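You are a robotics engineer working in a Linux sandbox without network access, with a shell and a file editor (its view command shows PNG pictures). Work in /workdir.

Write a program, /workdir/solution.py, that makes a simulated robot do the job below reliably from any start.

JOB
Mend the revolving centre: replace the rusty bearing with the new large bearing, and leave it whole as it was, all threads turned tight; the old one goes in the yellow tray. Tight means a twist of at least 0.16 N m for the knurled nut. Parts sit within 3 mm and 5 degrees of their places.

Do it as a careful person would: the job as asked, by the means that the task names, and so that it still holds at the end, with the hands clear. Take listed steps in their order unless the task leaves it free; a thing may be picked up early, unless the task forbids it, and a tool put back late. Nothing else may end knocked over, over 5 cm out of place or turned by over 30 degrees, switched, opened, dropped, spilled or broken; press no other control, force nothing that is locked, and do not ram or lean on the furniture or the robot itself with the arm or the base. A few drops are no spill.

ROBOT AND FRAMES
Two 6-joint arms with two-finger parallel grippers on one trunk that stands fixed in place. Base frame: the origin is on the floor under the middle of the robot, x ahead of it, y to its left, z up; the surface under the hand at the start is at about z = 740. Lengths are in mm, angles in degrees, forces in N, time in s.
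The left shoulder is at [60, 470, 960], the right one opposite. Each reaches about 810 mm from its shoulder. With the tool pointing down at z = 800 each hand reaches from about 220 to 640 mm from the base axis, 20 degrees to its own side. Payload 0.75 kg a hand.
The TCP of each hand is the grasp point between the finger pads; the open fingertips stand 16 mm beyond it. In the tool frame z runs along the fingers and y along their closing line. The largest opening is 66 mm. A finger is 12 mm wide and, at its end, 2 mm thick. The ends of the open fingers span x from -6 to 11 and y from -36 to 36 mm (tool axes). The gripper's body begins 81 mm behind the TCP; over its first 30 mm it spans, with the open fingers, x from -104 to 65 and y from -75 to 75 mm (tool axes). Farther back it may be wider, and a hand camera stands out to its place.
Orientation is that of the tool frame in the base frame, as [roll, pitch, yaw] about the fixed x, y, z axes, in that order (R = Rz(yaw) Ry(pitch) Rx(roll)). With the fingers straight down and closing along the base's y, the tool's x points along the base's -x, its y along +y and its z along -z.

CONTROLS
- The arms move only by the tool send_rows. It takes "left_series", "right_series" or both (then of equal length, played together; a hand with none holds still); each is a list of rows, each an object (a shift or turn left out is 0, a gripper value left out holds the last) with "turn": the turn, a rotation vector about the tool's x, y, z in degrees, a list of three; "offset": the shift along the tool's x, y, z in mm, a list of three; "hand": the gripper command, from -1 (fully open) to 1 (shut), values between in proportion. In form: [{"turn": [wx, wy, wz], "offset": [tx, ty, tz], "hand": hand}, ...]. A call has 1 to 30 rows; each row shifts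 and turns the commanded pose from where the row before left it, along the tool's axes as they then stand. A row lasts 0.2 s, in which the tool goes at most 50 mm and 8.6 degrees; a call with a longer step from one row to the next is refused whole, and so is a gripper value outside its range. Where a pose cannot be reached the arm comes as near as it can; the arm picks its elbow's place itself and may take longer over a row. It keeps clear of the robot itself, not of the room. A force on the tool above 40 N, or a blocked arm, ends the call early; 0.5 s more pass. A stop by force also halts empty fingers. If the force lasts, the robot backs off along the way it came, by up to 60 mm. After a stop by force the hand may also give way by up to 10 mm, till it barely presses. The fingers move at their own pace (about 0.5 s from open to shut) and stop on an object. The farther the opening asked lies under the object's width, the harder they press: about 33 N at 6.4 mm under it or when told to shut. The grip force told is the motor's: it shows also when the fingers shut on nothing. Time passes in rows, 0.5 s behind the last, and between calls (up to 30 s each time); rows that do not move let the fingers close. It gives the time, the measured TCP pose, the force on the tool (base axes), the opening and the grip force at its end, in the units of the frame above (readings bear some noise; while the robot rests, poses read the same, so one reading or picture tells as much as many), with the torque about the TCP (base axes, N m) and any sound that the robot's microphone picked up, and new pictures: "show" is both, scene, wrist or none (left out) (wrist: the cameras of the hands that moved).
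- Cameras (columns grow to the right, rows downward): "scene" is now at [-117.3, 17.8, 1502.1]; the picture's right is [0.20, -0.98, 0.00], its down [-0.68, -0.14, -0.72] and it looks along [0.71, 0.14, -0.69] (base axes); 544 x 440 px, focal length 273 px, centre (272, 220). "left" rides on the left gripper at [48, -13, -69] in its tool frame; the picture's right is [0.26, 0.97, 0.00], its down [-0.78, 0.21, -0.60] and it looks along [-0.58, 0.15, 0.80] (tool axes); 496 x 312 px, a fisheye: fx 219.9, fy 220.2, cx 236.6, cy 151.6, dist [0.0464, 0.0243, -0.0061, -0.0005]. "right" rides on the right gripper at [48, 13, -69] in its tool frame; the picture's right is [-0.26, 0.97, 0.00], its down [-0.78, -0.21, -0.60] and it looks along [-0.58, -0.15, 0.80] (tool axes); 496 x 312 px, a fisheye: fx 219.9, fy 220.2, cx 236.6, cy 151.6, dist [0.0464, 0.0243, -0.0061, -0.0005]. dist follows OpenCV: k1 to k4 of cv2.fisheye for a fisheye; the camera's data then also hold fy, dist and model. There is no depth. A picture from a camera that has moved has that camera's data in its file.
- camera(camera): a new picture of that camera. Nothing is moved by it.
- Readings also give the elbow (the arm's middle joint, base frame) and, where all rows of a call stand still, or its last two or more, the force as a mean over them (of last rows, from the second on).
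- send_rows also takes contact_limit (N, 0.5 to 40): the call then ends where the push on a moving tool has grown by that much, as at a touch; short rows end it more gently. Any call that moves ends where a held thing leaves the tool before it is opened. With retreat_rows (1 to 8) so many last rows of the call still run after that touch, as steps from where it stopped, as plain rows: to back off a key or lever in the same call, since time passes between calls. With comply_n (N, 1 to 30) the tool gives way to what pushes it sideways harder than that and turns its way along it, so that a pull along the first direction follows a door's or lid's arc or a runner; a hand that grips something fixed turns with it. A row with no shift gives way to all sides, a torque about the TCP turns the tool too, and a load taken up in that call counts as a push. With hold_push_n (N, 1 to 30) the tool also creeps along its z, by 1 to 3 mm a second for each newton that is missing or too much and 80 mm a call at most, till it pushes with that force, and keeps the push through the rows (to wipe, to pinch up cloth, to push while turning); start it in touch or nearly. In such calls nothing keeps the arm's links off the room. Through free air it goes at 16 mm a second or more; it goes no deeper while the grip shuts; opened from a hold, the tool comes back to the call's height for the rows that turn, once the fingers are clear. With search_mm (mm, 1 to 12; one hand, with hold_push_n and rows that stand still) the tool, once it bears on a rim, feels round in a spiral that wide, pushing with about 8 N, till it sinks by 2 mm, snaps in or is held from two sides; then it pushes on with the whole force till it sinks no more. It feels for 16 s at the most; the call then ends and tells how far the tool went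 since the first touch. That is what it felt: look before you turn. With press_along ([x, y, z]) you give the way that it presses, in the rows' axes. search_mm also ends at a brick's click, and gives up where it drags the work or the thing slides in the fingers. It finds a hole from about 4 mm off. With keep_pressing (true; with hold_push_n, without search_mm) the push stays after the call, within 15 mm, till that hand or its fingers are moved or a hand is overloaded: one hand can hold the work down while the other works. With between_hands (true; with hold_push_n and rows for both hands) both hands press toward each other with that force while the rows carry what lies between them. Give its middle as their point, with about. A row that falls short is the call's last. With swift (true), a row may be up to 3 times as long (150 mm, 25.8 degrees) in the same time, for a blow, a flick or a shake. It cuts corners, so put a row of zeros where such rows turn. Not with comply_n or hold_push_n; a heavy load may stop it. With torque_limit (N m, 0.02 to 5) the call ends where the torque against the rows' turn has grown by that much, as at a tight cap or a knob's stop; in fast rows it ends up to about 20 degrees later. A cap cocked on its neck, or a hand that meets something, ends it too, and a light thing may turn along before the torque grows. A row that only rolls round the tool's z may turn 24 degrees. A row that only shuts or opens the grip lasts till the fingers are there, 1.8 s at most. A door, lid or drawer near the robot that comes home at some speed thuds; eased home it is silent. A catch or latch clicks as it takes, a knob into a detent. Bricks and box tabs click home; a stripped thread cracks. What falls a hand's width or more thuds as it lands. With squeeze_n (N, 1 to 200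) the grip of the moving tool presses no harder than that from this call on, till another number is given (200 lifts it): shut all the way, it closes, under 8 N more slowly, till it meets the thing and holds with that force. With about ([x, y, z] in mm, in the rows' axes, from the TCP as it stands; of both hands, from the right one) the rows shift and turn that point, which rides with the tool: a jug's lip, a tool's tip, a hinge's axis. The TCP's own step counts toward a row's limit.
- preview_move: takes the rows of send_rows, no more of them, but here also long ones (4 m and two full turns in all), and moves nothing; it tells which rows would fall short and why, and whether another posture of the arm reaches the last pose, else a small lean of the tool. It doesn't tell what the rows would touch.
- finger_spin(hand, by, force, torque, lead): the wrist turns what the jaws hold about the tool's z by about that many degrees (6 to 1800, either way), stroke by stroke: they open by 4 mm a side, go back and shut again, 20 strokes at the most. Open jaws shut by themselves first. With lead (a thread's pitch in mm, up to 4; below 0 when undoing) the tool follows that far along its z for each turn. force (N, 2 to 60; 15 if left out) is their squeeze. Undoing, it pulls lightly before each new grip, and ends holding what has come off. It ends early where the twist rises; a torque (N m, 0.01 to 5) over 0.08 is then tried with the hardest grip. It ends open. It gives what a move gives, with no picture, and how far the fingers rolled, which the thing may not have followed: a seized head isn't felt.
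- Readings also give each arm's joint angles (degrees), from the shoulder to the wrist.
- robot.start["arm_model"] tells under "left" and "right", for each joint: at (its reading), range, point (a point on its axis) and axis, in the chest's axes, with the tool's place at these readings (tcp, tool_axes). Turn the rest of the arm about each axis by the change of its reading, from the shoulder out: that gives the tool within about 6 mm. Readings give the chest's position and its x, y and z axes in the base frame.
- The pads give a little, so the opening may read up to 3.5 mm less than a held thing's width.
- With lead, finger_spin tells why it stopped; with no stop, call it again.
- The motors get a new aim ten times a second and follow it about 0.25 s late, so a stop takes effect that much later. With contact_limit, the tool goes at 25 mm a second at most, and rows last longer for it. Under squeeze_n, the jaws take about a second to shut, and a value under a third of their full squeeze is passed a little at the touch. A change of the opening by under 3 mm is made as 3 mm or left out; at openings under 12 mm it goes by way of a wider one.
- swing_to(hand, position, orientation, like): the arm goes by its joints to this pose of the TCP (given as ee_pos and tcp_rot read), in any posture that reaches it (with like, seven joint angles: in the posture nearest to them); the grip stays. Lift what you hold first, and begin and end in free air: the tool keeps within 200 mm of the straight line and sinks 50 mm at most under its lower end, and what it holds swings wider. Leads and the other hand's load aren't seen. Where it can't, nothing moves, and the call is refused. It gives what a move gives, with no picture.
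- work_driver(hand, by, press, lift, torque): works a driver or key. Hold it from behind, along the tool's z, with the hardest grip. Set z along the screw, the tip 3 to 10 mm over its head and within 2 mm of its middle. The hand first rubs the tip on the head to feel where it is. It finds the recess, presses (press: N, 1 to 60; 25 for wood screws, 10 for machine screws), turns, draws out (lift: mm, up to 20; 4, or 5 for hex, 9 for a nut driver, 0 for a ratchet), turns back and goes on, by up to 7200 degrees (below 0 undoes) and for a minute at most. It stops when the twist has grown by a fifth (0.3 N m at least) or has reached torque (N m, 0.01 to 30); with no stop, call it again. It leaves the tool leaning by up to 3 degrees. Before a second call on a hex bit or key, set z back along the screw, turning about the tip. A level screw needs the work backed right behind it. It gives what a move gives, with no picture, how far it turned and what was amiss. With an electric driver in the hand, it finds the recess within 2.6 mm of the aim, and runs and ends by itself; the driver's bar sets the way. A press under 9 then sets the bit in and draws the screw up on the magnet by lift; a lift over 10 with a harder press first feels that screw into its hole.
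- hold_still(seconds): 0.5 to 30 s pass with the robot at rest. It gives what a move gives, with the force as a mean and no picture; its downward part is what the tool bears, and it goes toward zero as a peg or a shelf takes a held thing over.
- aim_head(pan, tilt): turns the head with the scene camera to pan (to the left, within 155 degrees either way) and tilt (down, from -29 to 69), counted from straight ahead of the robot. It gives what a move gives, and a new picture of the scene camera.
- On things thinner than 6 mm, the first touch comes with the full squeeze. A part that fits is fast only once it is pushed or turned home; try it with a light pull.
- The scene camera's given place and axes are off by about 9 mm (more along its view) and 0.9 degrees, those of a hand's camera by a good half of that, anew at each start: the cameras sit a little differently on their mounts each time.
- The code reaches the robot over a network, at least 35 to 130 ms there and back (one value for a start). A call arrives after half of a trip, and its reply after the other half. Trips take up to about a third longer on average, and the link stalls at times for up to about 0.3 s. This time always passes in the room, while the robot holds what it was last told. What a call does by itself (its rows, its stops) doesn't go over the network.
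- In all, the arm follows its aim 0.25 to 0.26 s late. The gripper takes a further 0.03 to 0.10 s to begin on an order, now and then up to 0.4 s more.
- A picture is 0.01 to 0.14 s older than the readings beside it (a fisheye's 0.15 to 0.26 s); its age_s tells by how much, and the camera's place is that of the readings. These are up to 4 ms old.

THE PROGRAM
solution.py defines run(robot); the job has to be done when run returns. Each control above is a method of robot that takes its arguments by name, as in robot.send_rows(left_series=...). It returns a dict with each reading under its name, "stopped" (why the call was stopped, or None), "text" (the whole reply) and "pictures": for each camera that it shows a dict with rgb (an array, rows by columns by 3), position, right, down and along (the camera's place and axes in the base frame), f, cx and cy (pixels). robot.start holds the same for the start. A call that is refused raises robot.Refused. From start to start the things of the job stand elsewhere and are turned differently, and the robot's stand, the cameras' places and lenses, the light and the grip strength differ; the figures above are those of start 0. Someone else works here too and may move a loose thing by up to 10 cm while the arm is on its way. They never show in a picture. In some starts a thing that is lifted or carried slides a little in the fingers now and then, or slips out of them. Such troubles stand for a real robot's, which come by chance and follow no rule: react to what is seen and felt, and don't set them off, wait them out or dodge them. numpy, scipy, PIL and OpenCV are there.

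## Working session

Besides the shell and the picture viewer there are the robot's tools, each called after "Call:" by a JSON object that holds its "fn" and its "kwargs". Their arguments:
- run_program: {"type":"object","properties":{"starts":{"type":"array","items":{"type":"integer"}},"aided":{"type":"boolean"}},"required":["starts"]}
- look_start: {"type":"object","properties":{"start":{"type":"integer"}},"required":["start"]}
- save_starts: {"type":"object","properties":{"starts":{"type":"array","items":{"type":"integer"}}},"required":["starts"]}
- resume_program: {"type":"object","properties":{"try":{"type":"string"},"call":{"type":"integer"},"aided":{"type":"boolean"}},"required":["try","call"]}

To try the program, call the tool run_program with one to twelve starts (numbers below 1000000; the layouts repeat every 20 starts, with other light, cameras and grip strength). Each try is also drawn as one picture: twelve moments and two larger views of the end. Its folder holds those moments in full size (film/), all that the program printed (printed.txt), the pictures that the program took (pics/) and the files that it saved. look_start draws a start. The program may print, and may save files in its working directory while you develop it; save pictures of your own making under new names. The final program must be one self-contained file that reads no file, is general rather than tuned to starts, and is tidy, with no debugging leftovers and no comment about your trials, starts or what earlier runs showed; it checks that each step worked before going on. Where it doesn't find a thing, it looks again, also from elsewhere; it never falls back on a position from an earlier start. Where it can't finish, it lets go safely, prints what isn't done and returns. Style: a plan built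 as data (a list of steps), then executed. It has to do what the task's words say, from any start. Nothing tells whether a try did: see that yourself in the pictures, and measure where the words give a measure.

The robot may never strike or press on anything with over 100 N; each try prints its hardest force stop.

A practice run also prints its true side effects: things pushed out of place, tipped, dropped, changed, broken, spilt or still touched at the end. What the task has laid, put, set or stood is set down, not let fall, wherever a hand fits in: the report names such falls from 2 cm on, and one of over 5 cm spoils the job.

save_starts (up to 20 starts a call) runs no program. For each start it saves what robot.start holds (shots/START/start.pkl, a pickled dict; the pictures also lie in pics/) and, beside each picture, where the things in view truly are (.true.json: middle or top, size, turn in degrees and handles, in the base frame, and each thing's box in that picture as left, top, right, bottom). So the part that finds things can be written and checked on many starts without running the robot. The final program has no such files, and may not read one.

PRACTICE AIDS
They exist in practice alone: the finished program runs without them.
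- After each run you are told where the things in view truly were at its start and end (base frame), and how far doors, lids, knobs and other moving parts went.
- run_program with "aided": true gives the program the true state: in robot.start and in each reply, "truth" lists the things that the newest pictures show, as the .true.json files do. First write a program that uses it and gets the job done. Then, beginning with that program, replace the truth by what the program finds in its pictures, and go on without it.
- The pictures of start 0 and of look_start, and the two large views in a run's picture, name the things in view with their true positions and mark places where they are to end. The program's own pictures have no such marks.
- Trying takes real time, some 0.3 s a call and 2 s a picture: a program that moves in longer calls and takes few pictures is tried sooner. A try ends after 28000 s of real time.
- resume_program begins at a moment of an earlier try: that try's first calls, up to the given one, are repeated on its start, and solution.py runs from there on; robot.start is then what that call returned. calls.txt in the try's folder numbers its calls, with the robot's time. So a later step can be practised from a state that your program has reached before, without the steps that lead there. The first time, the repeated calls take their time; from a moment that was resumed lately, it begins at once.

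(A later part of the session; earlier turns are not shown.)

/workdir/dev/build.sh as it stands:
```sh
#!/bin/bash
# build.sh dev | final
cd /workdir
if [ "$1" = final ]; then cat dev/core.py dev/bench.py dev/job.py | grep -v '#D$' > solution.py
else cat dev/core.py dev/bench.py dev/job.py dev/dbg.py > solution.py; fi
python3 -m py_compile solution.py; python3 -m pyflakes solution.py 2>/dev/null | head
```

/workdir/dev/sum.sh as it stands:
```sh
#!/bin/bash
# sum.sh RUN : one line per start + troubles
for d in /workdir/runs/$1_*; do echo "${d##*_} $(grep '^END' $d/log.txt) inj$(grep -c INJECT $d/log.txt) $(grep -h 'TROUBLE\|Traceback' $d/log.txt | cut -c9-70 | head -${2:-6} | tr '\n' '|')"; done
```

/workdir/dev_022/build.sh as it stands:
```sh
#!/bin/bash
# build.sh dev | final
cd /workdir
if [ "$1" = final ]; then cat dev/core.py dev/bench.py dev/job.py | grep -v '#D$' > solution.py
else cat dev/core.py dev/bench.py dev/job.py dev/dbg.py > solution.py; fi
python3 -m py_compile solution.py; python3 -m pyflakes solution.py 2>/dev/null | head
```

Call:
{"fn": "run_program", "kwargs": {"starts": [240,241,242,243,246,248,252,253,255,257], "aided": true}}

```text
start 240: the program ran to its end; ended at 596 s after 330 calls; force stops 0; side effects: none; picture: runs/037_start240/film.png
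truly, at the start (base frame, mm): large bearing middle [541.0, 14.0, 745.0], turned 93.0 degrees; cone head middle [530.0, 140.0, 829.0], turned -90.0 degrees; flanged collar middle [530.0, 140.0, 852.0], turned -90.0 degrees; knurled nut middle [530.0, 140.0, 871.0], turned -90.0 degrees; scrap tray top [451.0, -113.0, 744.0], turned -55.0 degrees; yellow tray middle [451.0, -113.0, 752.0], turned -55.0 degrees
truly, at the end (base frame, mm): large bearing middle [541.0, 14.0, 745.0], turned 93.0 degrees; small bearing middle [363.0, 229.0, 744.0], turned -94.0 degrees; cone head middle [380.0, 147.0, 764.0], turned -100.0 degrees; flanged collar middle [474.0, 260.0, 751.0], turned -81.0 degrees; knurled nut middle [427.0, 213.0, 747.0], turned -9.0 degrees; rusty bearing middle [454.0, -110.0, 749.0], turned 138.0 degrees; scrap tray top [452.0, -113.0, 744.0], turned -55.0 degrees
discard: the rusty bearing has left the fingers

start 241: the program ran to its end; ended at 528 s after 282 calls; force stops 0; side effects: none; picture: runs/037_start241/film.png
truly, at the start (base frame, mm): large bearing middle [531.0, 57.0, 745.0], turned 49.0 degrees; cone head middle [480.0, 140.0, 829.0], turned -90.0 degrees; knurled nut middle [480.0, 140.0, 871.0], turned -90.0 degrees; scrap tray top [386.0, 19.0, 744.0], turned -157.0 degrees; yellow tray middle [386.0, 19.0, 752.0], turned -157.0 degrees; leaflet middle [731.0, 257.0, 873.0], turned -96.0 degrees
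truly, at the end (base frame, mm): large bearing middle [531.0, 57.0, 745.0], turned 49.0 degrees; brass spacer middle [431.0, 324.0, 747.0], turned -73.0 degrees; small bearing middle [492.0, 290.0, 744.0], turned -76.0 degrees; cone head middle [343.0, 133.0, 764.0], turned -102.0 degrees; flanged collar middle [427.0, 259.0, 751.0], turned -81.0 degrees; knurled nut middle [377.0, 214.0, 747.0], turned 7.0 degrees; rusty bearing middle [387.0, 19.0, 749.0], turned 117.0 degrees; scrap tray top [386.0, 19.0, 744.0], turned -157.0 degrees
discard: the rusty bearing has left the fingers

start 242: the program ran to its end; ended at 529 s after 289 calls; force stops 0; side effects: none; picture: runs/037_start242/film.png
truly, at the start (base frame, mm): large bearing middle [568.0, 31.0, 745.0], turned -21.0 degrees; cone head middle [480.0, 90.0, 829.0], turned -90.0 degrees; knurled nut middle [480.0, 90.0, 871.0], turned -90.0 degrees; scrap tray top [342.0, 26.0, 744.0], turned -27.0 degrees; yellow tray middle [342.0, 26.0, 752.0], turned -27.0 degrees
truly, at the end (base frame, mm): large bearing middle [568.0, 31.0, 745.0], turned -21.0 degrees; brass spacer middle [316.0, 151.0, 747.0], turned -98.0 degrees; small bearing middle [414.0, 280.0, 744.0], turned -80.0 degrees; cone head middle [335.0, 230.0, 764.0], turned -89.0 degrees; flanged collar middle [428.0, 215.0, 751.0], turned -83.0 degrees; knurled nut middle [381.0, 169.0, 747.0], turned 122.0 degrees; rusty bearing middle [344.0, 27.0, 749.0], turned 158.0 degrees; scrap tray top [342.0, 26.0, 744.0], turned -27.0 degrees
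discard: the rusty bearing has left the fingers

start 243: the program ran to its end; ended at 520 s after 289 calls; force stops 0; side effects: none; picture: runs/037_start243/film.png
truly, at the start (base frame, mm): large bearing middle [481.0, 33.0, 745.0], turned -147.0 degrees; cone head middle [480.0, 140.0, 829.0], turned -90.0 degrees; flanged collar middle [480.0, 140.0, 852.0], turned -90.0 degrees; knurled nut middle [480.0, 140.0, 871.0], turned -90.0 degrees; scrap tray top [328.0, -17.0, 744.0], turned 9.0 degrees; yellow tray middle [328.0, -17.0, 752.0], turned 9.0 degrees; leaflet middle [704.0, 113.0, 873.0], turned -106.0 degrees
truly, at the end (base frame, mm): large bearing middle [481.0, 33.0, 745.0], turned -147.0 degrees; brass spacer middle [305.0, 202.0, 747.0], turned -99.0 degrees; small bearing middle [336.0, 268.0, 744.0], turned -91.0 degrees; cone head middle [447.0, 269.0, 764.0], turned -79.0 degrees; flanged collar middle [353.0, 155.0, 751.0], turned -99.0 degrees; knurled nut middle [383.0, 221.0, 747.0], turned 59.0 degrees; rusty bearing middle [328.0, -16.0, 749.0], turned 124.0 degrees; scrap tray top [329.0, -19.0, 744.0], turned 9.0 degrees
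discard: the rusty bearing has left the fingers

start 246: the program ran to its end; ended at 576 s after 317 calls; force stops 0; side effects: none; picture: runs/037_start246/film.png
truly, at the start (base frame, mm): large bearing middle [373.0, 86.0, 745.0], turned -1.0 degrees; cone head middle [480.0, 90.0, 829.0], turned -90.0 degrees; flanged collar middle [480.0, 90.0, 852.0], turned -90.0 degrees; knurled nut middle [480.0, 90.0, 871.0], turned -90.0 degrees; scrap tray top [494.0, -94.0, 744.0], turned -102.0 degrees; yellow tray middle [494.0, -94.0, 752.0], turned -102.0 degrees
truly, at the end (base frame, mm): large bearing middle [373.0, 86.0, 745.0], turned -1.0 degrees; brass spacer middle [389.0, 281.0, 747.0], turned -78.0 degrees; small bearing middle [341.0, 234.0, 744.0], turned -91.0 degrees; cone head middle [452.0, 233.0, 764.0], turned -79.0 degrees; flanged collar middle [323.0, 153.0, 751.0], turned -98.0 degrees; knurled nut middle [386.0, 187.0, 747.0], turned 178.0 degrees; rusty bearing middle [494.0, -93.0, 749.0], turned -88.0 degrees; scrap tray top [494.0, -94.0, 744.0], turned -102.0 degrees
discard: the rusty bearing has left the fingers

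start 248: the program ran to its end; ended at 548 s after 312 calls; force stops 0; side effects: none; picture: runs/037_start248/film.png
truly, at the start (base frame, mm): large bearing middle [438.0, 102.0, 745.0], turned -23.0 degrees; cone head middle [430.0, 190.0, 829.0], turned -90.0 degrees; flanged collar middle [430.0, 190.0, 852.0], turned -90.0 degrees; knurled nut middle [430.0, 190.0, 871.0], turned -90.0 degrees; scrap tray top [409.0, -144.0, 744.0], turned -55.0 degrees; yellow tray middle [409.0, -144.0, 752.0], turned -55.0 degrees
truly, at the end (base frame, mm): large bearing middle [438.0, 102.0, 745.0], turned -23.0 degrees; small bearing middle [441.0, 334.0, 744.0], turned -74.0 degrees; cone head middle [296.0, 158.0, 764.0], turned -107.0 degrees; flanged collar middle [313.0, 238.0, 751.0], turned -96.0 degrees; knurled nut middle [377.0, 301.0, 747.0], turned 34.0 degrees; rusty bearing middle [408.0, -141.0, 749.0], turned -127.0 degrees; scrap tray top [409.0, -144.0, 744.0], turned -55.0 degrees; yellow tray middle [409.0, -144.0, 752.0], turned -55.0 degrees
discard: the rusty bearing has left the fingers

start 252: the program ran to its end; ended at 522 s after 297 calls; force stops 0; side effects: none; picture: runs/037_start252/film.png
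truly, at the start (base frame, mm): large bearing middle [552.0, 65.0, 745.0], turned -41.0 degrees; cone head middle [530.0, 190.0, 829.0], turned -90.0 degrees; knurled nut middle [530.0, 190.0, 871.0], turned -90.0 degrees; scrap tray top [426.0, 53.0, 744.0], turned 6.0 degrees; yellow tray middle [426.0, 53.0, 752.0], turned 6.0 degrees
truly, at the end (base frame, mm): large bearing middle [552.0, 65.0, 745.0], turned -41.0 degrees; brass spacer middle [341.0, 232.0, 747.0], turned -99.0 degrees; small bearing middle [371.0, 296.0, 744.0], turned -86.0 degrees; cone head middle [407.0, 169.0, 764.0], turned -125.0 degrees; flanged collar middle [437.0, 313.0, 751.0], turned -82.0 degrees; knurled nut middle [420.0, 250.0, 747.0], turned -18.0 degrees; rusty bearing middle [429.0, 55.0, 749.0], turned 143.0 degrees; scrap tray top [426.0, 53.0, 744.0], turned 6.0 degrees
remove: the cone head has left the fingers
discard: the rusty bearing has left the fingers

start 253: the program ran to its end; ended at 587 s after 320 calls; force stops 0; side effects: none; picture: runs/037_start253/film.png
truly, at the start (base frame, mm): large bearing middle [339.0, 41.0, 745.0], turned -173.0 degrees; cone head middle [430.0, 140.0, 829.0], turned -90.0 degrees; flanged collar middle [430.0, 140.0, 852.0], turned -90.0 degrees; knurled nut middle [430.0, 140.0, 871.0], turned -90.0 degrees; scrap tray top [430.0, -193.0, 744.0], turned -91.0 degrees; yellow tray middle [430.0, -193.0, 752.0], turned -91.0 degrees
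truly, at the end (base frame, mm): large bearing middle [339.0, 41.0, 745.0], turned -173.0 degrees; brass spacer middle [360.0, 328.0, 747.0], turned -73.0 degrees; small bearing middle [459.0, 263.0, 744.0], turned -76.0 degrees; cone head middle [298.0, 135.0, 764.0], turned -103.0 degrees; flanged collar middle [377.0, 265.0, 751.0], turned -82.0 degrees; knurled nut middle [329.0, 215.0, 747.0], turned 126.0 degrees; rusty bearing middle [436.0, -188.0, 749.0], turned -99.0 degrees; scrap tray top [430.0, -193.0, 744.0], turned -91.0 degrees; yellow tray middle [430.0, -193.0, 752.0], turned -91.0 degrees
discard: the rusty bearing has left the fingers

start 255: the program ran to its end; ended at 506 s after 286 calls; force stops 0; side effects: none; picture: runs/037_start255/film.png
truly, at the start (base frame, mm): large bearing middle [328.0, 136.0, 745.0], turned -54.0 degrees; cone head middle [430.0, 190.0, 829.0], turned -90.0 degrees; knurled nut middle [430.0, 190.0, 871.0], turned -90.0 degrees; scrap tray top [379.0, -13.0, 744.0], turned -104.0 degrees; yellow tray middle [379.0, -13.0, 752.0], turned -104.0 degrees
truly, at the end (base frame, mm): large bearing middle [328.0, 136.0, 745.0], turned -54.0 degrees; brass spacer middle [361.0, 375.0, 747.0], turned -71.0 degrees; small bearing middle [298.0, 200.0, 744.0], turned -102.0 degrees; cone head middle [456.0, 329.0, 764.0], turned -73.0 degrees; flanged collar middle [376.0, 312.0, 751.0], turned -80.0 degrees; knurled nut middle [329.0, 264.0, 747.0], turned -7.0 degrees; rusty bearing middle [380.0, -15.0, 749.0], turned -160.0 degrees; scrap tray top [376.0, -13.0, 744.0], turned -104.0 degrees
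discard: the rusty bearing has left the fingers

start 257: the program ran to its end; ended at 574 s after 319 calls; force stops 0; side effects: none; picture: runs/037_start257/film.png
truly, at the start (base frame, mm): large bearing middle [376.0, 112.0, 745.0], turned 72.0 degrees; cone head middle [430.0, 40.0, 829.0], turned -90.0 degrees; knurled nut middle [430.0, 40.0, 871.0], turned -90.0 degrees; scrap tray top [381.0, -143.0, 744.0], turned -61.0 degrees; yellow tray middle [381.0, -143.0, 752.0], turned -61.0 degrees; leaflet middle [731.0, 117.0, 873.0], turned -98.0 degrees
truly, at the end (base frame, mm): large bearing middle [376.0, 112.0, 745.0], turned 72.0 degrees; brass spacer middle [274.0, 188.0, 747.0], turned -93.0 degrees; small bearing middle [273.0, 126.0, 744.0], turned -94.0 degrees; cone head middle [355.0, 238.0, 764.0], turned -79.0 degrees; flanged collar middle [402.0, 174.0, 751.0], turned -81.0 degrees; knurled nut middle [336.0, 160.0, 747.0], turned 40.0 degrees; rusty bearing middle [380.0, -139.0, 749.0], turned 113.0 degrees; scrap tray top [381.0, -143.0, 744.0], turned -61.0 degrees; yellow tray middle [381.0, -143.0, 752.0], turned -61.0 degrees
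discard: the rusty bearing has left the fingers
```

```bash
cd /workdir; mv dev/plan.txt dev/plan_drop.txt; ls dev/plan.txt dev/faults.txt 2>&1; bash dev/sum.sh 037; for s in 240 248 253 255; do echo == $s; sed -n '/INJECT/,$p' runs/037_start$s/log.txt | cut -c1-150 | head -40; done
```

```text
ls: cannot access 'dev/plan.txt': No such file or directory
ls: cannot access 'dev/faults.txt': No such file or directory
start240 END t596 inj1 discard the rusty bearing has left the fingers|
start241 END t528 inj1 discard the rusty bearing has left the fingers|
start242 END t529 inj1 discard the rusty bearing has left the fingers|
start243 END t520 inj1 discard the rusty bearing has left the fingers|
start246 END t576 inj1 discard the rusty bearing has left the fingers|
start248 END t548 inj1 discard the rusty bearing has left the fingers|
start252 END t522 inj1 remove the cone head has left the fingers|discard the rusty bearing has left the fingers|
start253 END t587 inj1 discard the rusty bearing has left the fingers|
start255 END t506 inj1 discard the rusty bearing has left the fingers|
start257 END t574 inj1 discard the rusty bearing has left the fingers|
== 240
    INJECT drop [ -87.2 -259.4   79.9]
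    GRIP rusty bearing 0.0 [ -86.6 -258.6   81.1]
TROUBLE discard the rusty bearing has left the fingers
   v40 call 282 t521
    scan large bearing 0.45 0.00 [ 138. -264.   -0.] [  11. -126.    0.] t0
    scan rusty bearing 0.16 0.74 [ -87.  -264.2    1.4] [ -84. -263.    4.] t0
   v41 call 286 t525
    again rusty bearing 0.72 [0.1 0.8 0.2 0.3 0.2 0. ] [ -87.1 -263.4    1.6] [ -84. -263.    4.] t0
    settle [ 0.8  0.2 -0.1] 2
  picked rusty bearing right lean 0 op 33.5 [ 1.2  0.  17. ]
   v42 call 294 t540
    scan knurled nut 0.31 0.71 [-105.6   74.8   -0. ] [-103.   73.    0.] t0
    scan flanged collar 0.20 0.62 [-58.1 123.6   1.6] [-56. 120.   0.] t0
    scan flanged collar 0.31 0.34 [-137.    35.4    0.3] [-56. 120.   0.] t0
    scan cone head 0.36 0.59 [-151.7    8.5   -1. ] [-150.    7.    0.] t0
    scan cone head 0.27 0.27 [-88.4  76.5  -0. ] [-150.    7.    0.] t0
    scan brass spacer 0.44 0.00 [-11.5 114.2  -0. ] [-119.   135.    -0.5] t0
    strays 0 601
   v43 call 297 t544
    held 0.73 [-0.5 -0.1 -0.   0.1 -0.2  0. ] truth [-202. -123.   12.] t1 est [-204.4 -122.1   11.2] hold [-0.1 -0.1  0. ]
  down rusty bearing [-202.1 -117.2   -0.7] 0 4 [-1. -2.  3.]
   v44 call 304 t553
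    scan knurled nut 0.42 0.61 [-105.7   75.8   -0.5] [-103.   73.    0.] t0
    scan knurled nut 0.43 0.52 [-120.4  138.6    0.5] [-103.   73.    0.] t0
    scan flanged collar 0.21 0.65 [-59.1 123.6   1.6] [-56. 120.   0.] t0
    scan flanged collar 0.29 0.34 [-133.3   44.    -0. ] [-56. 120.   0.] t0
    scan cone head 0.31 0.54 [-152.5    8.4   -0.3] [-150.    7.    0.] t0
    scan cone head 0.28 0.24 [-94.4  68.    0. ] [-150.    7.    0.] t0
    scan brass spacer 0.44 0.00 [ 15.5 162.2   0. ] [-119.   135.    -0.5] t0
    scan rusty bearing 0.12 0.81 [-201.7 -118.1   -1.1] [-199. -119.    0.] t0
   v45 call 307 t557
    scan large bearing 0.36 0.58 [   9.9 -124.    -0.7] [  11. -126.    0.] t0
    scan knurled nut 0.44 0.51 [-124.1  140.1    0.6] [-103.   73.    0.] t0
    scan flanged collar 0.21 0.64 [-58.4 123.8   1.5] [-56. 120.   0.] t0
    scan flanged collar 0.28 0.35 [-134.7   49.4   -0.6] [-56. 120.   0.] t0
    scan cone head 0.33 0.50 [-152.5    8.3    0.1] [-150.    7.    0.] t0
    scan cone head 0.28 0.25 [-93.4  64.1   0.3] [-150.    7.    0.] t0
    scan small bearing 0.38 0.56 [-170.1   92.5   -1.1] [-167.    89.    -0.5] t0
    scan brass spacer 0.43 0.04 [ 11.5 234.2   0.2] [-119.   135.    -0.5] t0
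    scan rusty bearing 0.13 0.80 [-201.9 -118.    -0.8] [-199. -119.    0.] t0
== 248
    INJECT drop [ -37.7 -323.5   79.5]
    GRIP rusty bearing 0.0 [ -37.4 -324.1   79.4]
TROUBLE discard the rusty bearing has left the fingers
   v39 call 264 t472
    scan brass spacer 0.43 0.03 [137.8  80.4   0. ] [ 73.  111.   -0.5] t0
    scan rusty bearing 0.13 0.75 [ -48.1 -342.5    2.1] [ -43. -341.    4.] t0
   v40 call 268 t478
    again rusty bearing 0.73 [-0.2  0.2  0.5  0.1 -0.1  0. ] [ -48.4 -342.4    2.6] [ -43. -341.    4.] t0
    settle [ 0.2 -0.6  0.2] 2
  picked rusty bearing right lean 0 op 33.6 [ 2.4  0.  17. ]
   v41 call 276 t493
    scan knurled nut 0.33 0.93 [-53.9 112.4  -0.1] [-53. 111.   0.] t0
    scan cone head 0.37 0.31 [-32.2  69.5  -2. ] [-134.  -32.    0.] t0
    scan small bearing 0.43 0.71 [ 11.1 145.   -0.4] [ 11.  144.   -0.5] t0
    scan brass spacer 0.43 0.02 [128.8 218.4  -0.1] [ 73.  111.   -0.5] t0
    strays 0 694
   v42 call 279 t496
    held 0.78 [-0.  -0.1  0.4  0.  -0.4  0. ] truth [-152. -145.   14.] t1 est [-154.9 -144.9   13. ] hold [ 0.6 -0.1 -0.4]
  down rusty bearing [-153.2 -140.9   -0.7] 0 4 [-2. -3.  2.]
   v43 call 286 t506
    scan large bearing 0.35 0.76 [  6.6 -88.9  -0.6] [  8. -88.   0.] t0
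    scan cone head 0.38 0.24 [-165.2 -147.     1.5] [-134.  -32.    0.] t0
    scan brass spacer 0.43 0.05 [119.9 208.5   0.5] [ 73.  111.   -0.5] t0
    scan rusty bearing 0.13 0.83 [-153.6 -141.4   -0.5] [-151. -142.    0.] t0
   v44 call 289 t509
    scan large bearing 0.45 0.03 [ -43.4 -221.6   -0.2] [  8. -88.   0.] t0
    scan knurled nut 0.38 0.91 [-54.5 110.5   0.2] [-53. 111.   0.] t0
    scan flanged collar 0.27 0.70 [-118.7   47.     0.4] [-117.   48.    0.] t0
    scan flanged collar 0.30 0.47 [-124.5    4.4   -0.2] [-117.   48.    0.] t0
    scan cone head 0.36 0.69 [-136.3  -31.9   -0.4] [-134.  -32.    0.] t0
    scan cone head 0.37 0.29 [-162.  -150.6    2.3] [-134.  -32.    0.] t0
    scan small bearing 0.44 0.75 [ 11.1 144.9  -0.9] [ 11.  144.   -0.5] t0
    scan brass spacer 0.43 0.16 [ 79.8 221.4  -0.2] [ 73.  111.   -0.5] t0
    scan rusty bearing 0.14 0.84 [-153.6 -141.7   -0.8] [-151. -142.    0.] t0
   v45 call 293 t514
    again rusty bearing 0.83 [ 0.3 -0.1  0.  -0.  -0.5 -0. ] [-153.5 -141.5   -0.7] [-151. -142.    0.] t0
    settle [-0.  -0.   0.7] 2
  picked rusty bearing right lean 0 op 33.6 [ 2.   0.  16.4]
   v46 call 301 t529
    strays 0 705
== 253
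    INJECT drop [   0.4 -328.4   70.3]
    GRIP rusty bearing 0.0 [  -0.4 -329.1   70.4]
TROUBLE discard the rusty bearing has left the fingers
   v38 call 270 t503
    scan rusty bearing 0.18 0.79 [  16.1 -318.7    2.3] [  25. -314.    4.] t0
   v39 call 274 t510
    again rusty bearing 0.70 [-0.6 -0.1 -0.1  0.1 -0.4  0. ] [  15.5 -318.8    2.2] [  25. -314.    4.] t0
    settle [-0.4 -0.3 -0. ] 2
  picked rusty bearing right lean 0 op 33.9 [ 3.1  0.  17.1]
   v40 call 282 t525
    scan large bearing 0.17 0.84 [-92.7 -97.8  -1.7] [-91. -99.   0.] t0
    scan knurled nut 0.29 0.78 [-102.2   75.6   -0.1] [-101.   75.    0.] t0
    scan knurled nut 0.43 0.50 [-69.2 189.8   0.8] [-101.   75.    0.] t0
    scan flanged collar 0.23 0.59 [-54.2 126.    0.9] [-53. 125.   0.] t0
    scan flanged collar 0.30 0.31 [-123.5   15.2   -0.4] [-53. 125.   0.] t0
    scan cone head 0.31 0.53 [-134.7   -4.8   -0.9] [-132.   -5.    0.] t0
    scan cone head 0.29 0.23 [-91.3  66.    1.4] [-132.   -5.    0.] t0
    scan brass spacer 0.45 0.13 [-46.5 183.5  -0.1] [-70.  188.   -0.5] t0
    scan brass spacer 0.43 0.07 [ 44.3 255.1  -0.6] [-70.  188.   -0.5] t0
    strays 0 732
   v41 call 285 t530
    held 0.66 [ 0.5 -0.   0.4  0.1 -0.   0. ] truth [-164.  -83.   13.] t1 est [-168.   -82.4   12.2] hold [ 0.8 -0.  -0.3]
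  down rusty bearing [-166.6  -79.6   -1.1] 0 8 [-3. -7.  3.]
   v42 call 293 t541
    scan large bearing 0.41 0.85 [-94.3 -98.6  -0.4] [-91. -99.   0.] t0
    scan large bearing 0.45 0.02 [ -31.7 -201.9    0.2] [-91. -99.   0.] t0
    scan knurled nut 0.41 0.80 [-103.6   74.5   -0. ] [-101.   75.    0.] t0
    scan flanged collar 0.21 0.60 [-55.3 124.7   1.4] [-53. 125.   0.] t0
    scan flanged collar 0.27 0.28 [-119.5   20.1    0.9] [-53. 125.   0.] t0
    scan cone head 0.29 0.57 [-135.3   -4.6   -0.6] [-132.   -5.    0.] t0
    scan cone head 0.34 0.29 [-87.2  74.6   0.9] [-132.   -5.    0.] t0
    scan small bearing 0.42 0.62 [ 29.1 124.4  -1. ] [ 29.  123.   -0.5] t0
    scan small bearing 0.45 0.16 [-105.9   -5.3    0.3] [ 29.  123.   -0.5] t0
    scan brass spacer 0.43 0.22 [ 68.7 167.1   8. ] None
    scan rusty bearing 0.15 0.79 [-166.2  -79.7   -1.6] [-163.  -80.    0.] t0
   v43 call 296 t546
    scan large bearing 0.23 0.81 [-93.5 -98.7  -1.7] [-91. -99.   0.] t0
    scan knurled nut 0.31 0.78 [-103.    75.1   -0.3] [-101.   75.    0.] t0
    scan knurled nut 0.43 0.50 [-69.4 189.1   0.5] [-101.   75.    0.] t0
    scan flanged collar 0.21 0.62 [-54.7 125.2   1.2] [-53. 125.   0.] t0
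== 255
    INJECT drop [ -66.6 -207.6   49.1]
    GRIP rusty bearing 0.0 [ -65.9 -208.4   50.6]
TROUBLE discard the rusty bearing has left the fingers
   v32 call 236 t417
    scan rusty bearing 0.19 0.71 [ -66.2 -208.1    4.1] [ -62. -208.    4.] t0
    anyhow rusty bearing 0.74 least 0.78 [ -66.5 -207.6    5.4] t5 [ -62. -208.    4.] t0
   v33 call 240 t426
    again rusty bearing 0.70 [-0.4  0.7  0.3  0.2  0.2  0. ] [ -66.6 -207.4    4.4] [ -62. -208.    4.] t0
    settle [ 0.1 -0.2  0.1] 2
  picked rusty bearing left lean 0 op 33.7 [ 1.8  0.  16.9]
   v34 call 249 t445
    scan flanged collar 0.43 0.32 [ 37.1 116.    0.1] [-54. 122.   0.] t0
    scan cone head 0.36 0.62 [ 27.8 139.4  -0.1] [ 26. 139.   0.] t0
    scan cone head 0.43 0.04 [ 15.  184.2  -0. ] [ 26. 139.   0.] t0
    scan brass spacer 0.43 0.00 [-10.8 320.9   0. ] [-69.  185.   -0.5] t0
    strays 0 554
   v35 call 252 t449
    held 0.56 [ 0.2  0.2  0.3 -0.1  0.5  0. ] truth [ -9. 217.  23.] t2 est [ -5.3 217.3  22. ] hold [-0.1  0.2 -0.4]
  down rusty bearing [ -4.8 218.2  -0.4] 0 4 [-3.  0.  1.]
   v36 call 259 t459
    scan flanged collar 0.41 0.26 [ 44.2 113.3   0.2] [-54. 122.   0.] t0
    scan cone head 0.34 0.61 [ 27.5 139.   -0.2] [ 26. 139.   0.] t0
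    scan cone head 0.38 0.32 [-13.  213.1  -0.4] [ 26. 139.   0.] t0
    scan brass spacer 0.43 0.00 [-14.8 312.9   0. ] [-69.  185.   -0.5] t0
    scan rusty bearing 0.13 0.75 [ -5.2 217.8  -0.1] [ -8. 217.   0.] t0
   v37 call 262 t463
    scan flanged collar 0.24 0.70 [-52.6 123.7  -0.3] [-54. 122.   0.] t0
    scan flanged collar 0.39 0.15 [-48.2 144.5   0.1] [-54. 122.   0.] t0
    scan cone head 0.35 0.14 [-46.2 153.1   0.2] [ 26. 139.   0.] t0
    scan brass spacer 0.43 0.00 [ 37.2 309.9   0. ] [-69.  185.   -0.5] t0
    scan rusty bearing 0.13 0.74 [ -4.8 218.   -0.2] [ -8. 217.   0.] t0
    scan rusty bearing 0.44 0.13 [-49.  133.5   0. ] [ -8. 217.   0.] t0
   v38 call 266 t468
    again rusty bearing 0.67 [ 0.  -0.1 -0.2  0.3  0.4 -0. ] [ -4.8 217.9  -0.4] [ -8. 217.   0.] t0
    settle [0.  0.5 0.4] 2
  picked rusty bearing left lean 0 op 33.7 [ 2.2  0.  16.9]
   v39 call 275 t486
    strays 0 431
   v40 call 278 t489
    held 0.56 [ 0.6  0.2 -0.4 -0.1  2.3  0. ] truth [ -48. -201.   24.] t0 est [ -51.5 -201.4   24.1] hold [-0.2  0.2  0.3]
```

```bash
cd /workdir; ls dev/plan.txt dev/faults.txt 2>&1; bash dev/build.sh final; grep -nE 'say\(|FITS|shot\(|truth|open\(|pickle|#D|checkpoint|scores' solution.py; awk 'length>120' solution.py; wc -l solution.py; grep -n '#' solution.py | cut -c1-150; sed -n 1,30p solution.py; cp solution.py dev/final_038.py
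```

```text
ls: cannot access 'dev/plan.txt': No such file or directory
ls: cannot access 'dev/faults.txt': No such file or directory
1939 solution.py
23:# ---------------------------------------------------------------- geometry
93:# ---------------------------------------------------------------- pictures
131:# ---------------------------------------------------------------- edge models
266:# ---------------------------------------------------------------- fitting models to a picture
406:# ---------------------------------------------------------------- one arm
447:        self.limits[4, 0] = 0  # the wrist never passes through its straight posture
473:    # kinematics
587:    # readings
613:    # learning from pictures
660:    # moving
777:# ---------------------------------------------------------------- colours seen from above
779:# Colours relative to the table's: log of red over blue, of green over both, and of brightness.
901:# ---------------------------------------------------------------- the things of the job
1051:# ---------------------------------------------------------------- the job
1061:# Twists as the wrist reads them, with about 0.1 N m of its own friction: a tight nut, and one that is at its stop.
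1064:# Ways in which a fallen part may rest: the headings to try, and how loosely they hold.
1107:    # seeing
1359:    # moving about
1406:    # holding
1448:    # choosing arms and spots; a carrier is an arm with the lean of its hand
1514:    # on the table
1628:    # on the spindle
1712:    # the nut
1792:    # steps
"""Mends a revolving centre: takes it apart, swaps the rusty bearing for the new one and builds it up again.

The head's camera gives a rough layout. Edge models of the stand, the fingers and the parts, fitted to the
hands' pictures, give the fine places and calibrate each arm. PLAN, at the end, lists the steps.
Lengths are in mm, angles in degrees, forces in N and twists in N m.
"""

import functools
import itertools

import cv2
import numpy as np
from scipy.spatial import ConvexHull
from scipy.spatial.transform import Rotation

UP = np.array([0.0, 0.0, 1.0])


class Trouble(Exception):
    """A step did not work."""


# ---------------------------------------------------------------- geometry

def turn(vector):
    """Rotation matrix of a rotation vector in degrees."""
    return cv2.Rodrigues(np.radians(np.asarray(vector, float)))[0]


def turn_of(matrix):
```

Call:
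{"fn": "run_program", "kwargs": {"starts": [312,313,314,315,316,317,318,319,320,321,322,323], "aided": false}}

```text
start 312: the program ran to its end; ended at 1015 s after 553 calls; force stops 0; side effects: none; picture: runs/038_start312/film.png
truly, at the start (base frame, mm): large bearing middle [552.0, 65.0, 745.0], turned -41.0 degrees; cone head middle [530.0, 190.0, 829.0], turned -90.0 degrees; knurled nut middle [530.0, 190.0, 871.0], turned -90.0 degrees; scrap tray top [426.0, 53.0, 744.0], turned 6.0 degrees; yellow tray middle [426.0, 53.0, 752.0], turned 6.0 degrees
truly, at the end (base frame, mm): cone head middle [530.0, 190.0, 830.0], turned -88.0 degrees; flanged collar middle [530.0, 190.0, 853.0], turned -89.0 degrees; knurled nut middle [530.0, 190.0, 871.0], turned -3.0 degrees; rusty bearing middle [429.0, 53.0, 749.0], turned -105.0 degrees; scrap tray top [426.0, 53.0, 744.0], turned 6.0 degrees

start 313: the program ran to its end; ended at 999 s after 534 calls; force stops 0; side effects: none; picture: runs/038_start313/film.png
truly, at the start (base frame, mm): large bearing middle [339.0, 42.0, 745.0], turned -173.0 degrees; cone head middle [430.0, 140.0, 829.0], turned -90.0 degrees; flanged collar middle [430.0, 140.0, 852.0], turned -90.0 degrees; knurled nut middle [430.0, 140.0, 871.0], turned -90.0 degrees; scrap tray top [430.0, -193.0, 744.0], turned -91.0 degrees; leaflet middle [661.0, 236.0, 873.0], turned -84.0 degrees; yellow tray middle [430.0, -193.0, 752.0], turned -91.0 degrees
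truly, at the end (base frame, mm): cone head middle [430.0, 140.0, 830.0], turned -95.0 degrees; flanged collar middle [430.0, 140.0, 853.0], turned -90.0 degrees; knurled nut middle [430.0, 140.0, 871.0], turned 153.0 degrees; rusty bearing middle [434.0, -192.0, 749.0], turned -144.0 degrees; scrap tray top [430.0, -193.0, 744.0], turned -91.0 degrees; yellow tray middle [430.0, -193.0, 752.0], turned -91.0 degrees

start 314: the program ran to its end; ended at 1118 s after 581 calls; force stops 0; side effects: none; picture: runs/038_start314/film.png
truly, at the start (base frame, mm): large bearing middle [369.0, 90.0, 745.0], turned -125.0 degrees; cone head middle [480.0, 90.0, 829.0], turned -90.0 degrees; flanged collar middle [480.0, 90.0, 852.0], turned -90.0 degrees; knurled nut middle [480.0, 90.0, 871.0], turned -90.0 degrees; scrap tray top [416.0, -180.0, 744.0], turned -128.0 degrees; yellow tray middle [416.0, -180.0, 752.0], turned -128.0 degrees; leaflet middle [682.0, 63.0, 873.0], turned -85.0 degrees
truly, at the end (base frame, mm): cone head middle [480.0, 90.0, 830.0], turned -91.0 degrees; flanged collar middle [480.0, 90.0, 853.0], turned -91.0 degrees; knurled nut middle [480.0, 90.0, 871.0], turned 152.0 degrees; rusty bearing middle [418.0, -177.0, 749.0], turned -131.0 degrees; scrap tray top [416.0, -180.0, 744.0], turned -128.0 degrees; yellow tray middle [416.0, -180.0, 752.0], turned -128.0 degrees

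start 315: the program ran to its end; ended at 949 s after 503 calls; force stops 0; side effects: none; picture: runs/038_start315/film.png
truly, at the start (base frame, mm): large bearing middle [328.0, 136.0, 745.0], turned -54.0 degrees; cone head middle [430.0, 190.0, 829.0], turned -90.0 degrees; knurled nut middle [430.0, 190.0, 871.0], turned -90.0 degrees; scrap tray top [379.0, -13.0, 744.0], turned -104.0 degrees; yellow tray middle [379.0, -13.0, 752.0], turned -104.0 degrees
truly, at the end (base frame, mm): cone head middle [430.0, 189.0, 830.0], turned -93.0 degrees; flanged collar middle [430.0, 190.0, 853.0], turned -92.0 degrees; knurled nut middle [430.0, 190.0, 871.0], turned 16.0 degrees; rusty bearing middle [381.0, -15.0, 749.0], turned -112.0 degrees; scrap tray top [379.0, -13.0, 744.0], turned -104.0 degrees

start 316: the program ran to its end; ended at 1045 s after 569 calls; force stops 0; side effects: none; picture: runs/038_start316/film.png
truly, at the start (base frame, mm): large bearing middle [425.0, 185.0, 745.0], turned 48.0 degrees; cone head middle [530.0, 140.0, 829.0], turned -90.0 degrees; knurled nut middle [530.0, 140.0, 871.0], turned -90.0 degrees; scrap tray top [628.0, -110.0, 744.0], turned -99.0 degrees
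truly, at the end (base frame, mm): cone head middle [530.0, 140.0, 830.0], turned -90.0 degrees; flanged collar middle [530.0, 140.0, 853.0], turned -90.0 degrees; knurled nut middle [530.0, 140.0, 871.0], turned 4.0 degrees; rusty bearing middle [631.0, -108.0, 749.0], turned -133.0 degrees; scrap tray top [628.0, -110.0, 744.0], turned -99.0 degrees

start 317: the program ran to its end; ended at 1238 s after 676 calls; force stops 0; side effects: none; picture: runs/038_start317/film.png
truly, at the start (base frame, mm): large bearing middle [376.0, 112.0, 745.0], turned 72.0 degrees; cone head middle [430.0, 40.0, 829.0], turned -90.0 degrees; knurled nut middle [430.0, 40.0, 871.0], turned -90.0 degrees; scrap tray top [381.0, -143.0, 744.0], turned -61.0 degrees; yellow tray middle [381.0, -143.0, 752.0], turned -61.0 degrees; leaflet middle [731.0, 117.0, 873.0], turned -98.0 degrees
truly, at the end (base frame, mm): cone head middle [430.0, 40.0, 830.0], turned -90.0 degrees; flanged collar middle [430.0, 40.0, 853.0], turned -65.0 degrees; knurled nut middle [430.0, 40.0, 871.0], turned 8.0 degrees; rusty bearing middle [382.0, -141.0, 749.0], turned -115.0 degrees; scrap tray top [381.0, -143.0, 744.0], turned -61.0 degrees; yellow tray middle [381.0, -143.0, 752.0], turned -61.0 degrees
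mount: the small bearing is no longer where it was
mount: the flanged collar has left the fingers

start 318: the program ran to its end; ended at 1050 s after 565 calls; force stops 0; side effects: none; picture: runs/038_start318/film.png
truly, at the start (base frame, mm): large bearing middle [518.0, 160.0, 745.0], turned 96.0 degrees; cone head middle [430.0, 190.0, 829.0], turned -90.0 degrees; flanged collar middle [430.0, 190.0, 852.0], turned -90.0 degrees; knurled nut middle [430.0, 190.0, 871.0], turned -90.0 degrees; scrap tray top [429.0, -72.0, 744.0], turned -129.0 degrees; yellow tray middle [429.0, -72.0, 752.0], turned -129.0 degrees
truly, at the end (base frame, mm): cone head middle [431.0, 189.0, 830.0], turned -91.0 degrees; flanged collar middle [430.0, 190.0, 853.0], turned -91.0 degrees; knurled nut middle [430.0, 190.0, 871.0], turned 35.0 degrees; rusty bearing middle [432.0, -69.0, 749.0], turned -137.0 degrees; scrap tray top [430.0, -71.0, 744.0], turned -129.0 degrees

start 319: the program ran to its end; ended at 1072 s after 569 calls; force stops 0; side effects: none; picture: runs/038_start319/film.png
truly, at the start (base frame, mm): large bearing middle [410.0, 7.0, 745.0], turned -116.0 degrees; cone head middle [480.0, 140.0, 829.0], turned -90.0 degrees; flanged collar middle [480.0, 140.0, 852.0], turned -90.0 degrees; knurled nut middle [480.0, 140.0, 871.0], turned -90.0 degrees; scrap tray top [542.0, -119.0, 744.0], turned -69.0 degrees; yellow tray middle [542.0, -119.0, 752.0], turned -69.0 degrees; leaflet middle [711.0, 264.0, 873.0], turned -100.0 degrees
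truly, at the end (base frame, mm): cone head middle [480.0, 140.0, 830.0], turned -95.0 degrees; flanged collar middle [480.0, 140.0, 853.0], turned -91.0 degrees; knurled nut middle [480.0, 140.0, 871.0], turned 156.0 degrees; rusty bearing middle [546.0, -115.0, 749.0], turned -140.0 degrees; scrap tray top [544.0, -117.0, 744.0], turned -69.0 degrees

start 320: the program ran to its end; ended at 1109 s after 599 calls; force stops 0; side effects: none; picture: runs/038_start320/film.png
truly, at the start (base frame, mm): large bearing middle [541.0, 14.0, 745.0], turned 93.0 degrees; cone head middle [530.0, 140.0, 829.0], turned -90.0 degrees; flanged collar middle [530.0, 140.0, 852.0], turned -90.0 degrees; knurled nut middle [530.0, 140.0, 871.0], turned -90.0 degrees; scrap tray top [451.0, -113.0, 744.0], turned -55.0 degrees; yellow tray middle [451.0, -113.0, 752.0], turned -55.0 degrees
truly, at the end (base frame, mm): cone head middle [530.0, 140.0, 830.0], turned -90.0 degrees; flanged collar middle [530.0, 140.0, 853.0], turned -91.0 degrees; knurled nut middle [530.0, 140.0, 871.0], turned 4.0 degrees; rusty bearing middle [451.0, -111.0, 749.0], turned -128.0 degrees; scrap tray top [451.0, -113.0, 744.0], turned -55.0 degrees; yellow tray middle [451.0, -113.0, 752.0], turned -55.0 degrees

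start 321: the program ran to its end; ended at 1037 s after 540 calls; force stops 0; side effects: none; picture: runs/038_start321/film.png
truly, at the start (base frame, mm): large bearing middle [531.0, 57.0, 745.0], turned 49.0 degrees; cone head middle [480.0, 140.0, 829.0], turned -90.0 degrees; knurled nut middle [480.0, 140.0, 871.0], turned -90.0 degrees; scrap tray top [386.0, 19.0, 744.0], turned -157.0 degrees; yellow tray middle [386.0, 19.0, 752.0], turned -157.0 degrees; leaflet middle [731.0, 257.0, 873.0], turned -96.0 degrees
truly, at the end (base frame, mm): cone head middle [480.0, 140.0, 830.0], turned -90.0 degrees; flanged collar middle [480.0, 140.0, 853.0], turned -92.0 degrees; knurled nut middle [480.0, 140.0, 871.0], turned 152.0 degrees; rusty bearing middle [389.0, 17.0, 749.0], turned -110.0 degrees; scrap tray top [386.0, 18.0, 744.0], turned -157.0 degrees
remove: the small bearing has left the fingers

start 322: the program ran to its end; ended at 969 s after 527 calls; force stops 0; side effects: none; picture: runs/038_start322/film.png
truly, at the start (base frame, mm): large bearing middle [568.0, 30.0, 745.0], turned -21.0 degrees; cone head middle [480.0, 90.0, 829.0], turned -90.0 degrees; flanged collar middle [480.0, 90.0, 852.0], turned -90.0 degrees; knurled nut middle [480.0, 90.0, 871.0], turned -90.0 degrees; scrap tray top [342.0, 26.0, 744.0], turned -27.0 degrees; yellow tray middle [342.0, 26.0, 752.0], turned -27.0 degrees
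truly, at the end (base frame, mm): cone head middle [480.0, 90.0, 830.0], turned -95.0 degrees; flanged collar middle [480.0, 90.0, 853.0], turned -91.0 degrees; knurled nut middle [480.0, 90.0, 871.0], turned 155.0 degrees; rusty bearing middle [344.0, 25.0, 749.0], turned -106.0 degrees; scrap tray top [342.0, 25.0, 744.0], turned -27.0 degrees

start 323: the program ran to its end; ended at 994 s after 551 calls; force stops 0; side effects: none; picture: runs/038_start323/film.png
truly, at the start (base frame, mm): large bearing middle [481.0, 33.0, 745.0], turned -147.0 degrees; cone head middle [480.0, 140.0, 829.0], turned -90.0 degrees; flanged collar middle [480.0, 140.0, 852.0], turned -90.0 degrees; knurled nut middle [480.0, 140.0, 871.0], turned -90.0 degrees; scrap tray top [328.0, -17.0, 744.0], turned 9.0 degrees; yellow tray middle [328.0, -17.0, 752.0], turned 9.0 degrees; leaflet middle [704.0, 113.0, 873.0], turned -106.0 degrees
truly, at the end (base frame, mm): cone head middle [480.0, 140.0, 830.0], turned -95.0 degrees; flanged collar middle [480.0, 140.0, 853.0], turned -90.0 degrees; knurled nut middle [480.0, 140.0, 871.0], turned 36.0 degrees; rusty bearing middle [329.0, -18.0, 749.0], turned -113.0 degrees; scrap tray top [328.0, -17.0, 744.0], turned 9.0 degrees
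remove: the knurled nut has left the fingers
```

View /workdir/runs/038_start317/film.png

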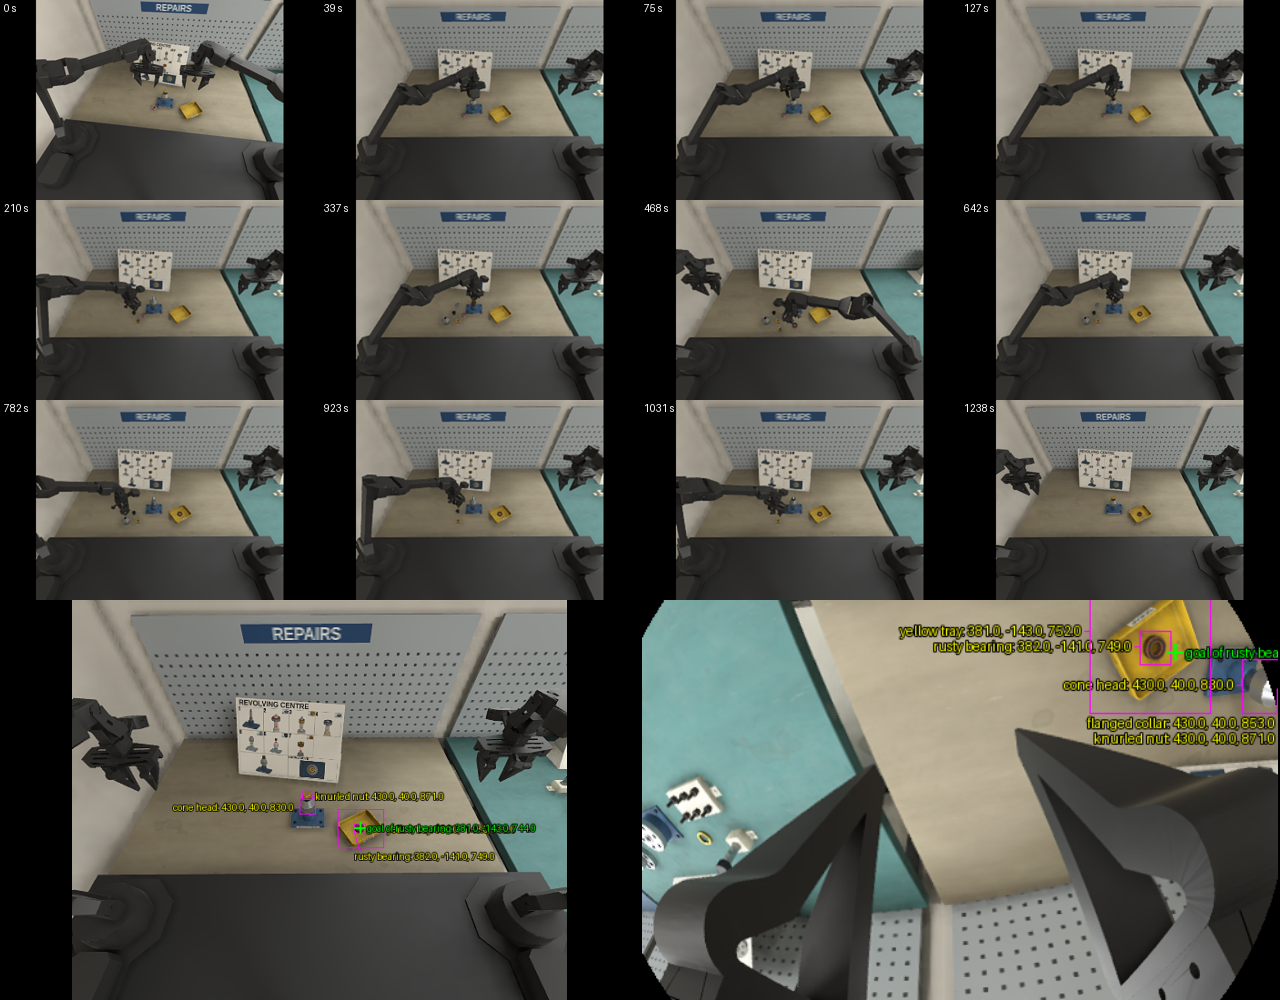

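```bash
cd /workdir; ls runs/038_start317; tail -12 runs/038_start317/calls.txt | cut -c1-260; for d in runs/038_*; do echo "$d: $(cat $d/printed.txt | tr '\n' '|' | cut -c1-200)"; done
```

```text
calls.txt
film
film.png
pics
printed.txt
solution.py
665 1219.1 s send_rows
666 1219.9 s send_rows
667 1220.7 s send_rows
668 1221.5 s send_rows
669 1222.2 s send_rows
670 1223.0 s send_rows
671 1225.2 s send_rows
672 1226.0 s swing_to
673 1231.2 s send_rows
674 1232.0 s send_rows
675 1232.1 s camera
676 1237.8 s send_rows
runs/038_start312: 
runs/038_start313: 
runs/038_start314: 
runs/038_start315: 
runs/038_start316: 
runs/038_start317: mount: the small bearing is no longer where it was|mount: the flanged collar has left the fingers|
runs/038_start318: 
runs/038_start319: 
runs/038_start320: 
runs/038_start321: remove: the small bearing has left the fingers|
runs/038_start322: 
runs/038_start323: remove: the knurled nut has left the fingers|
```

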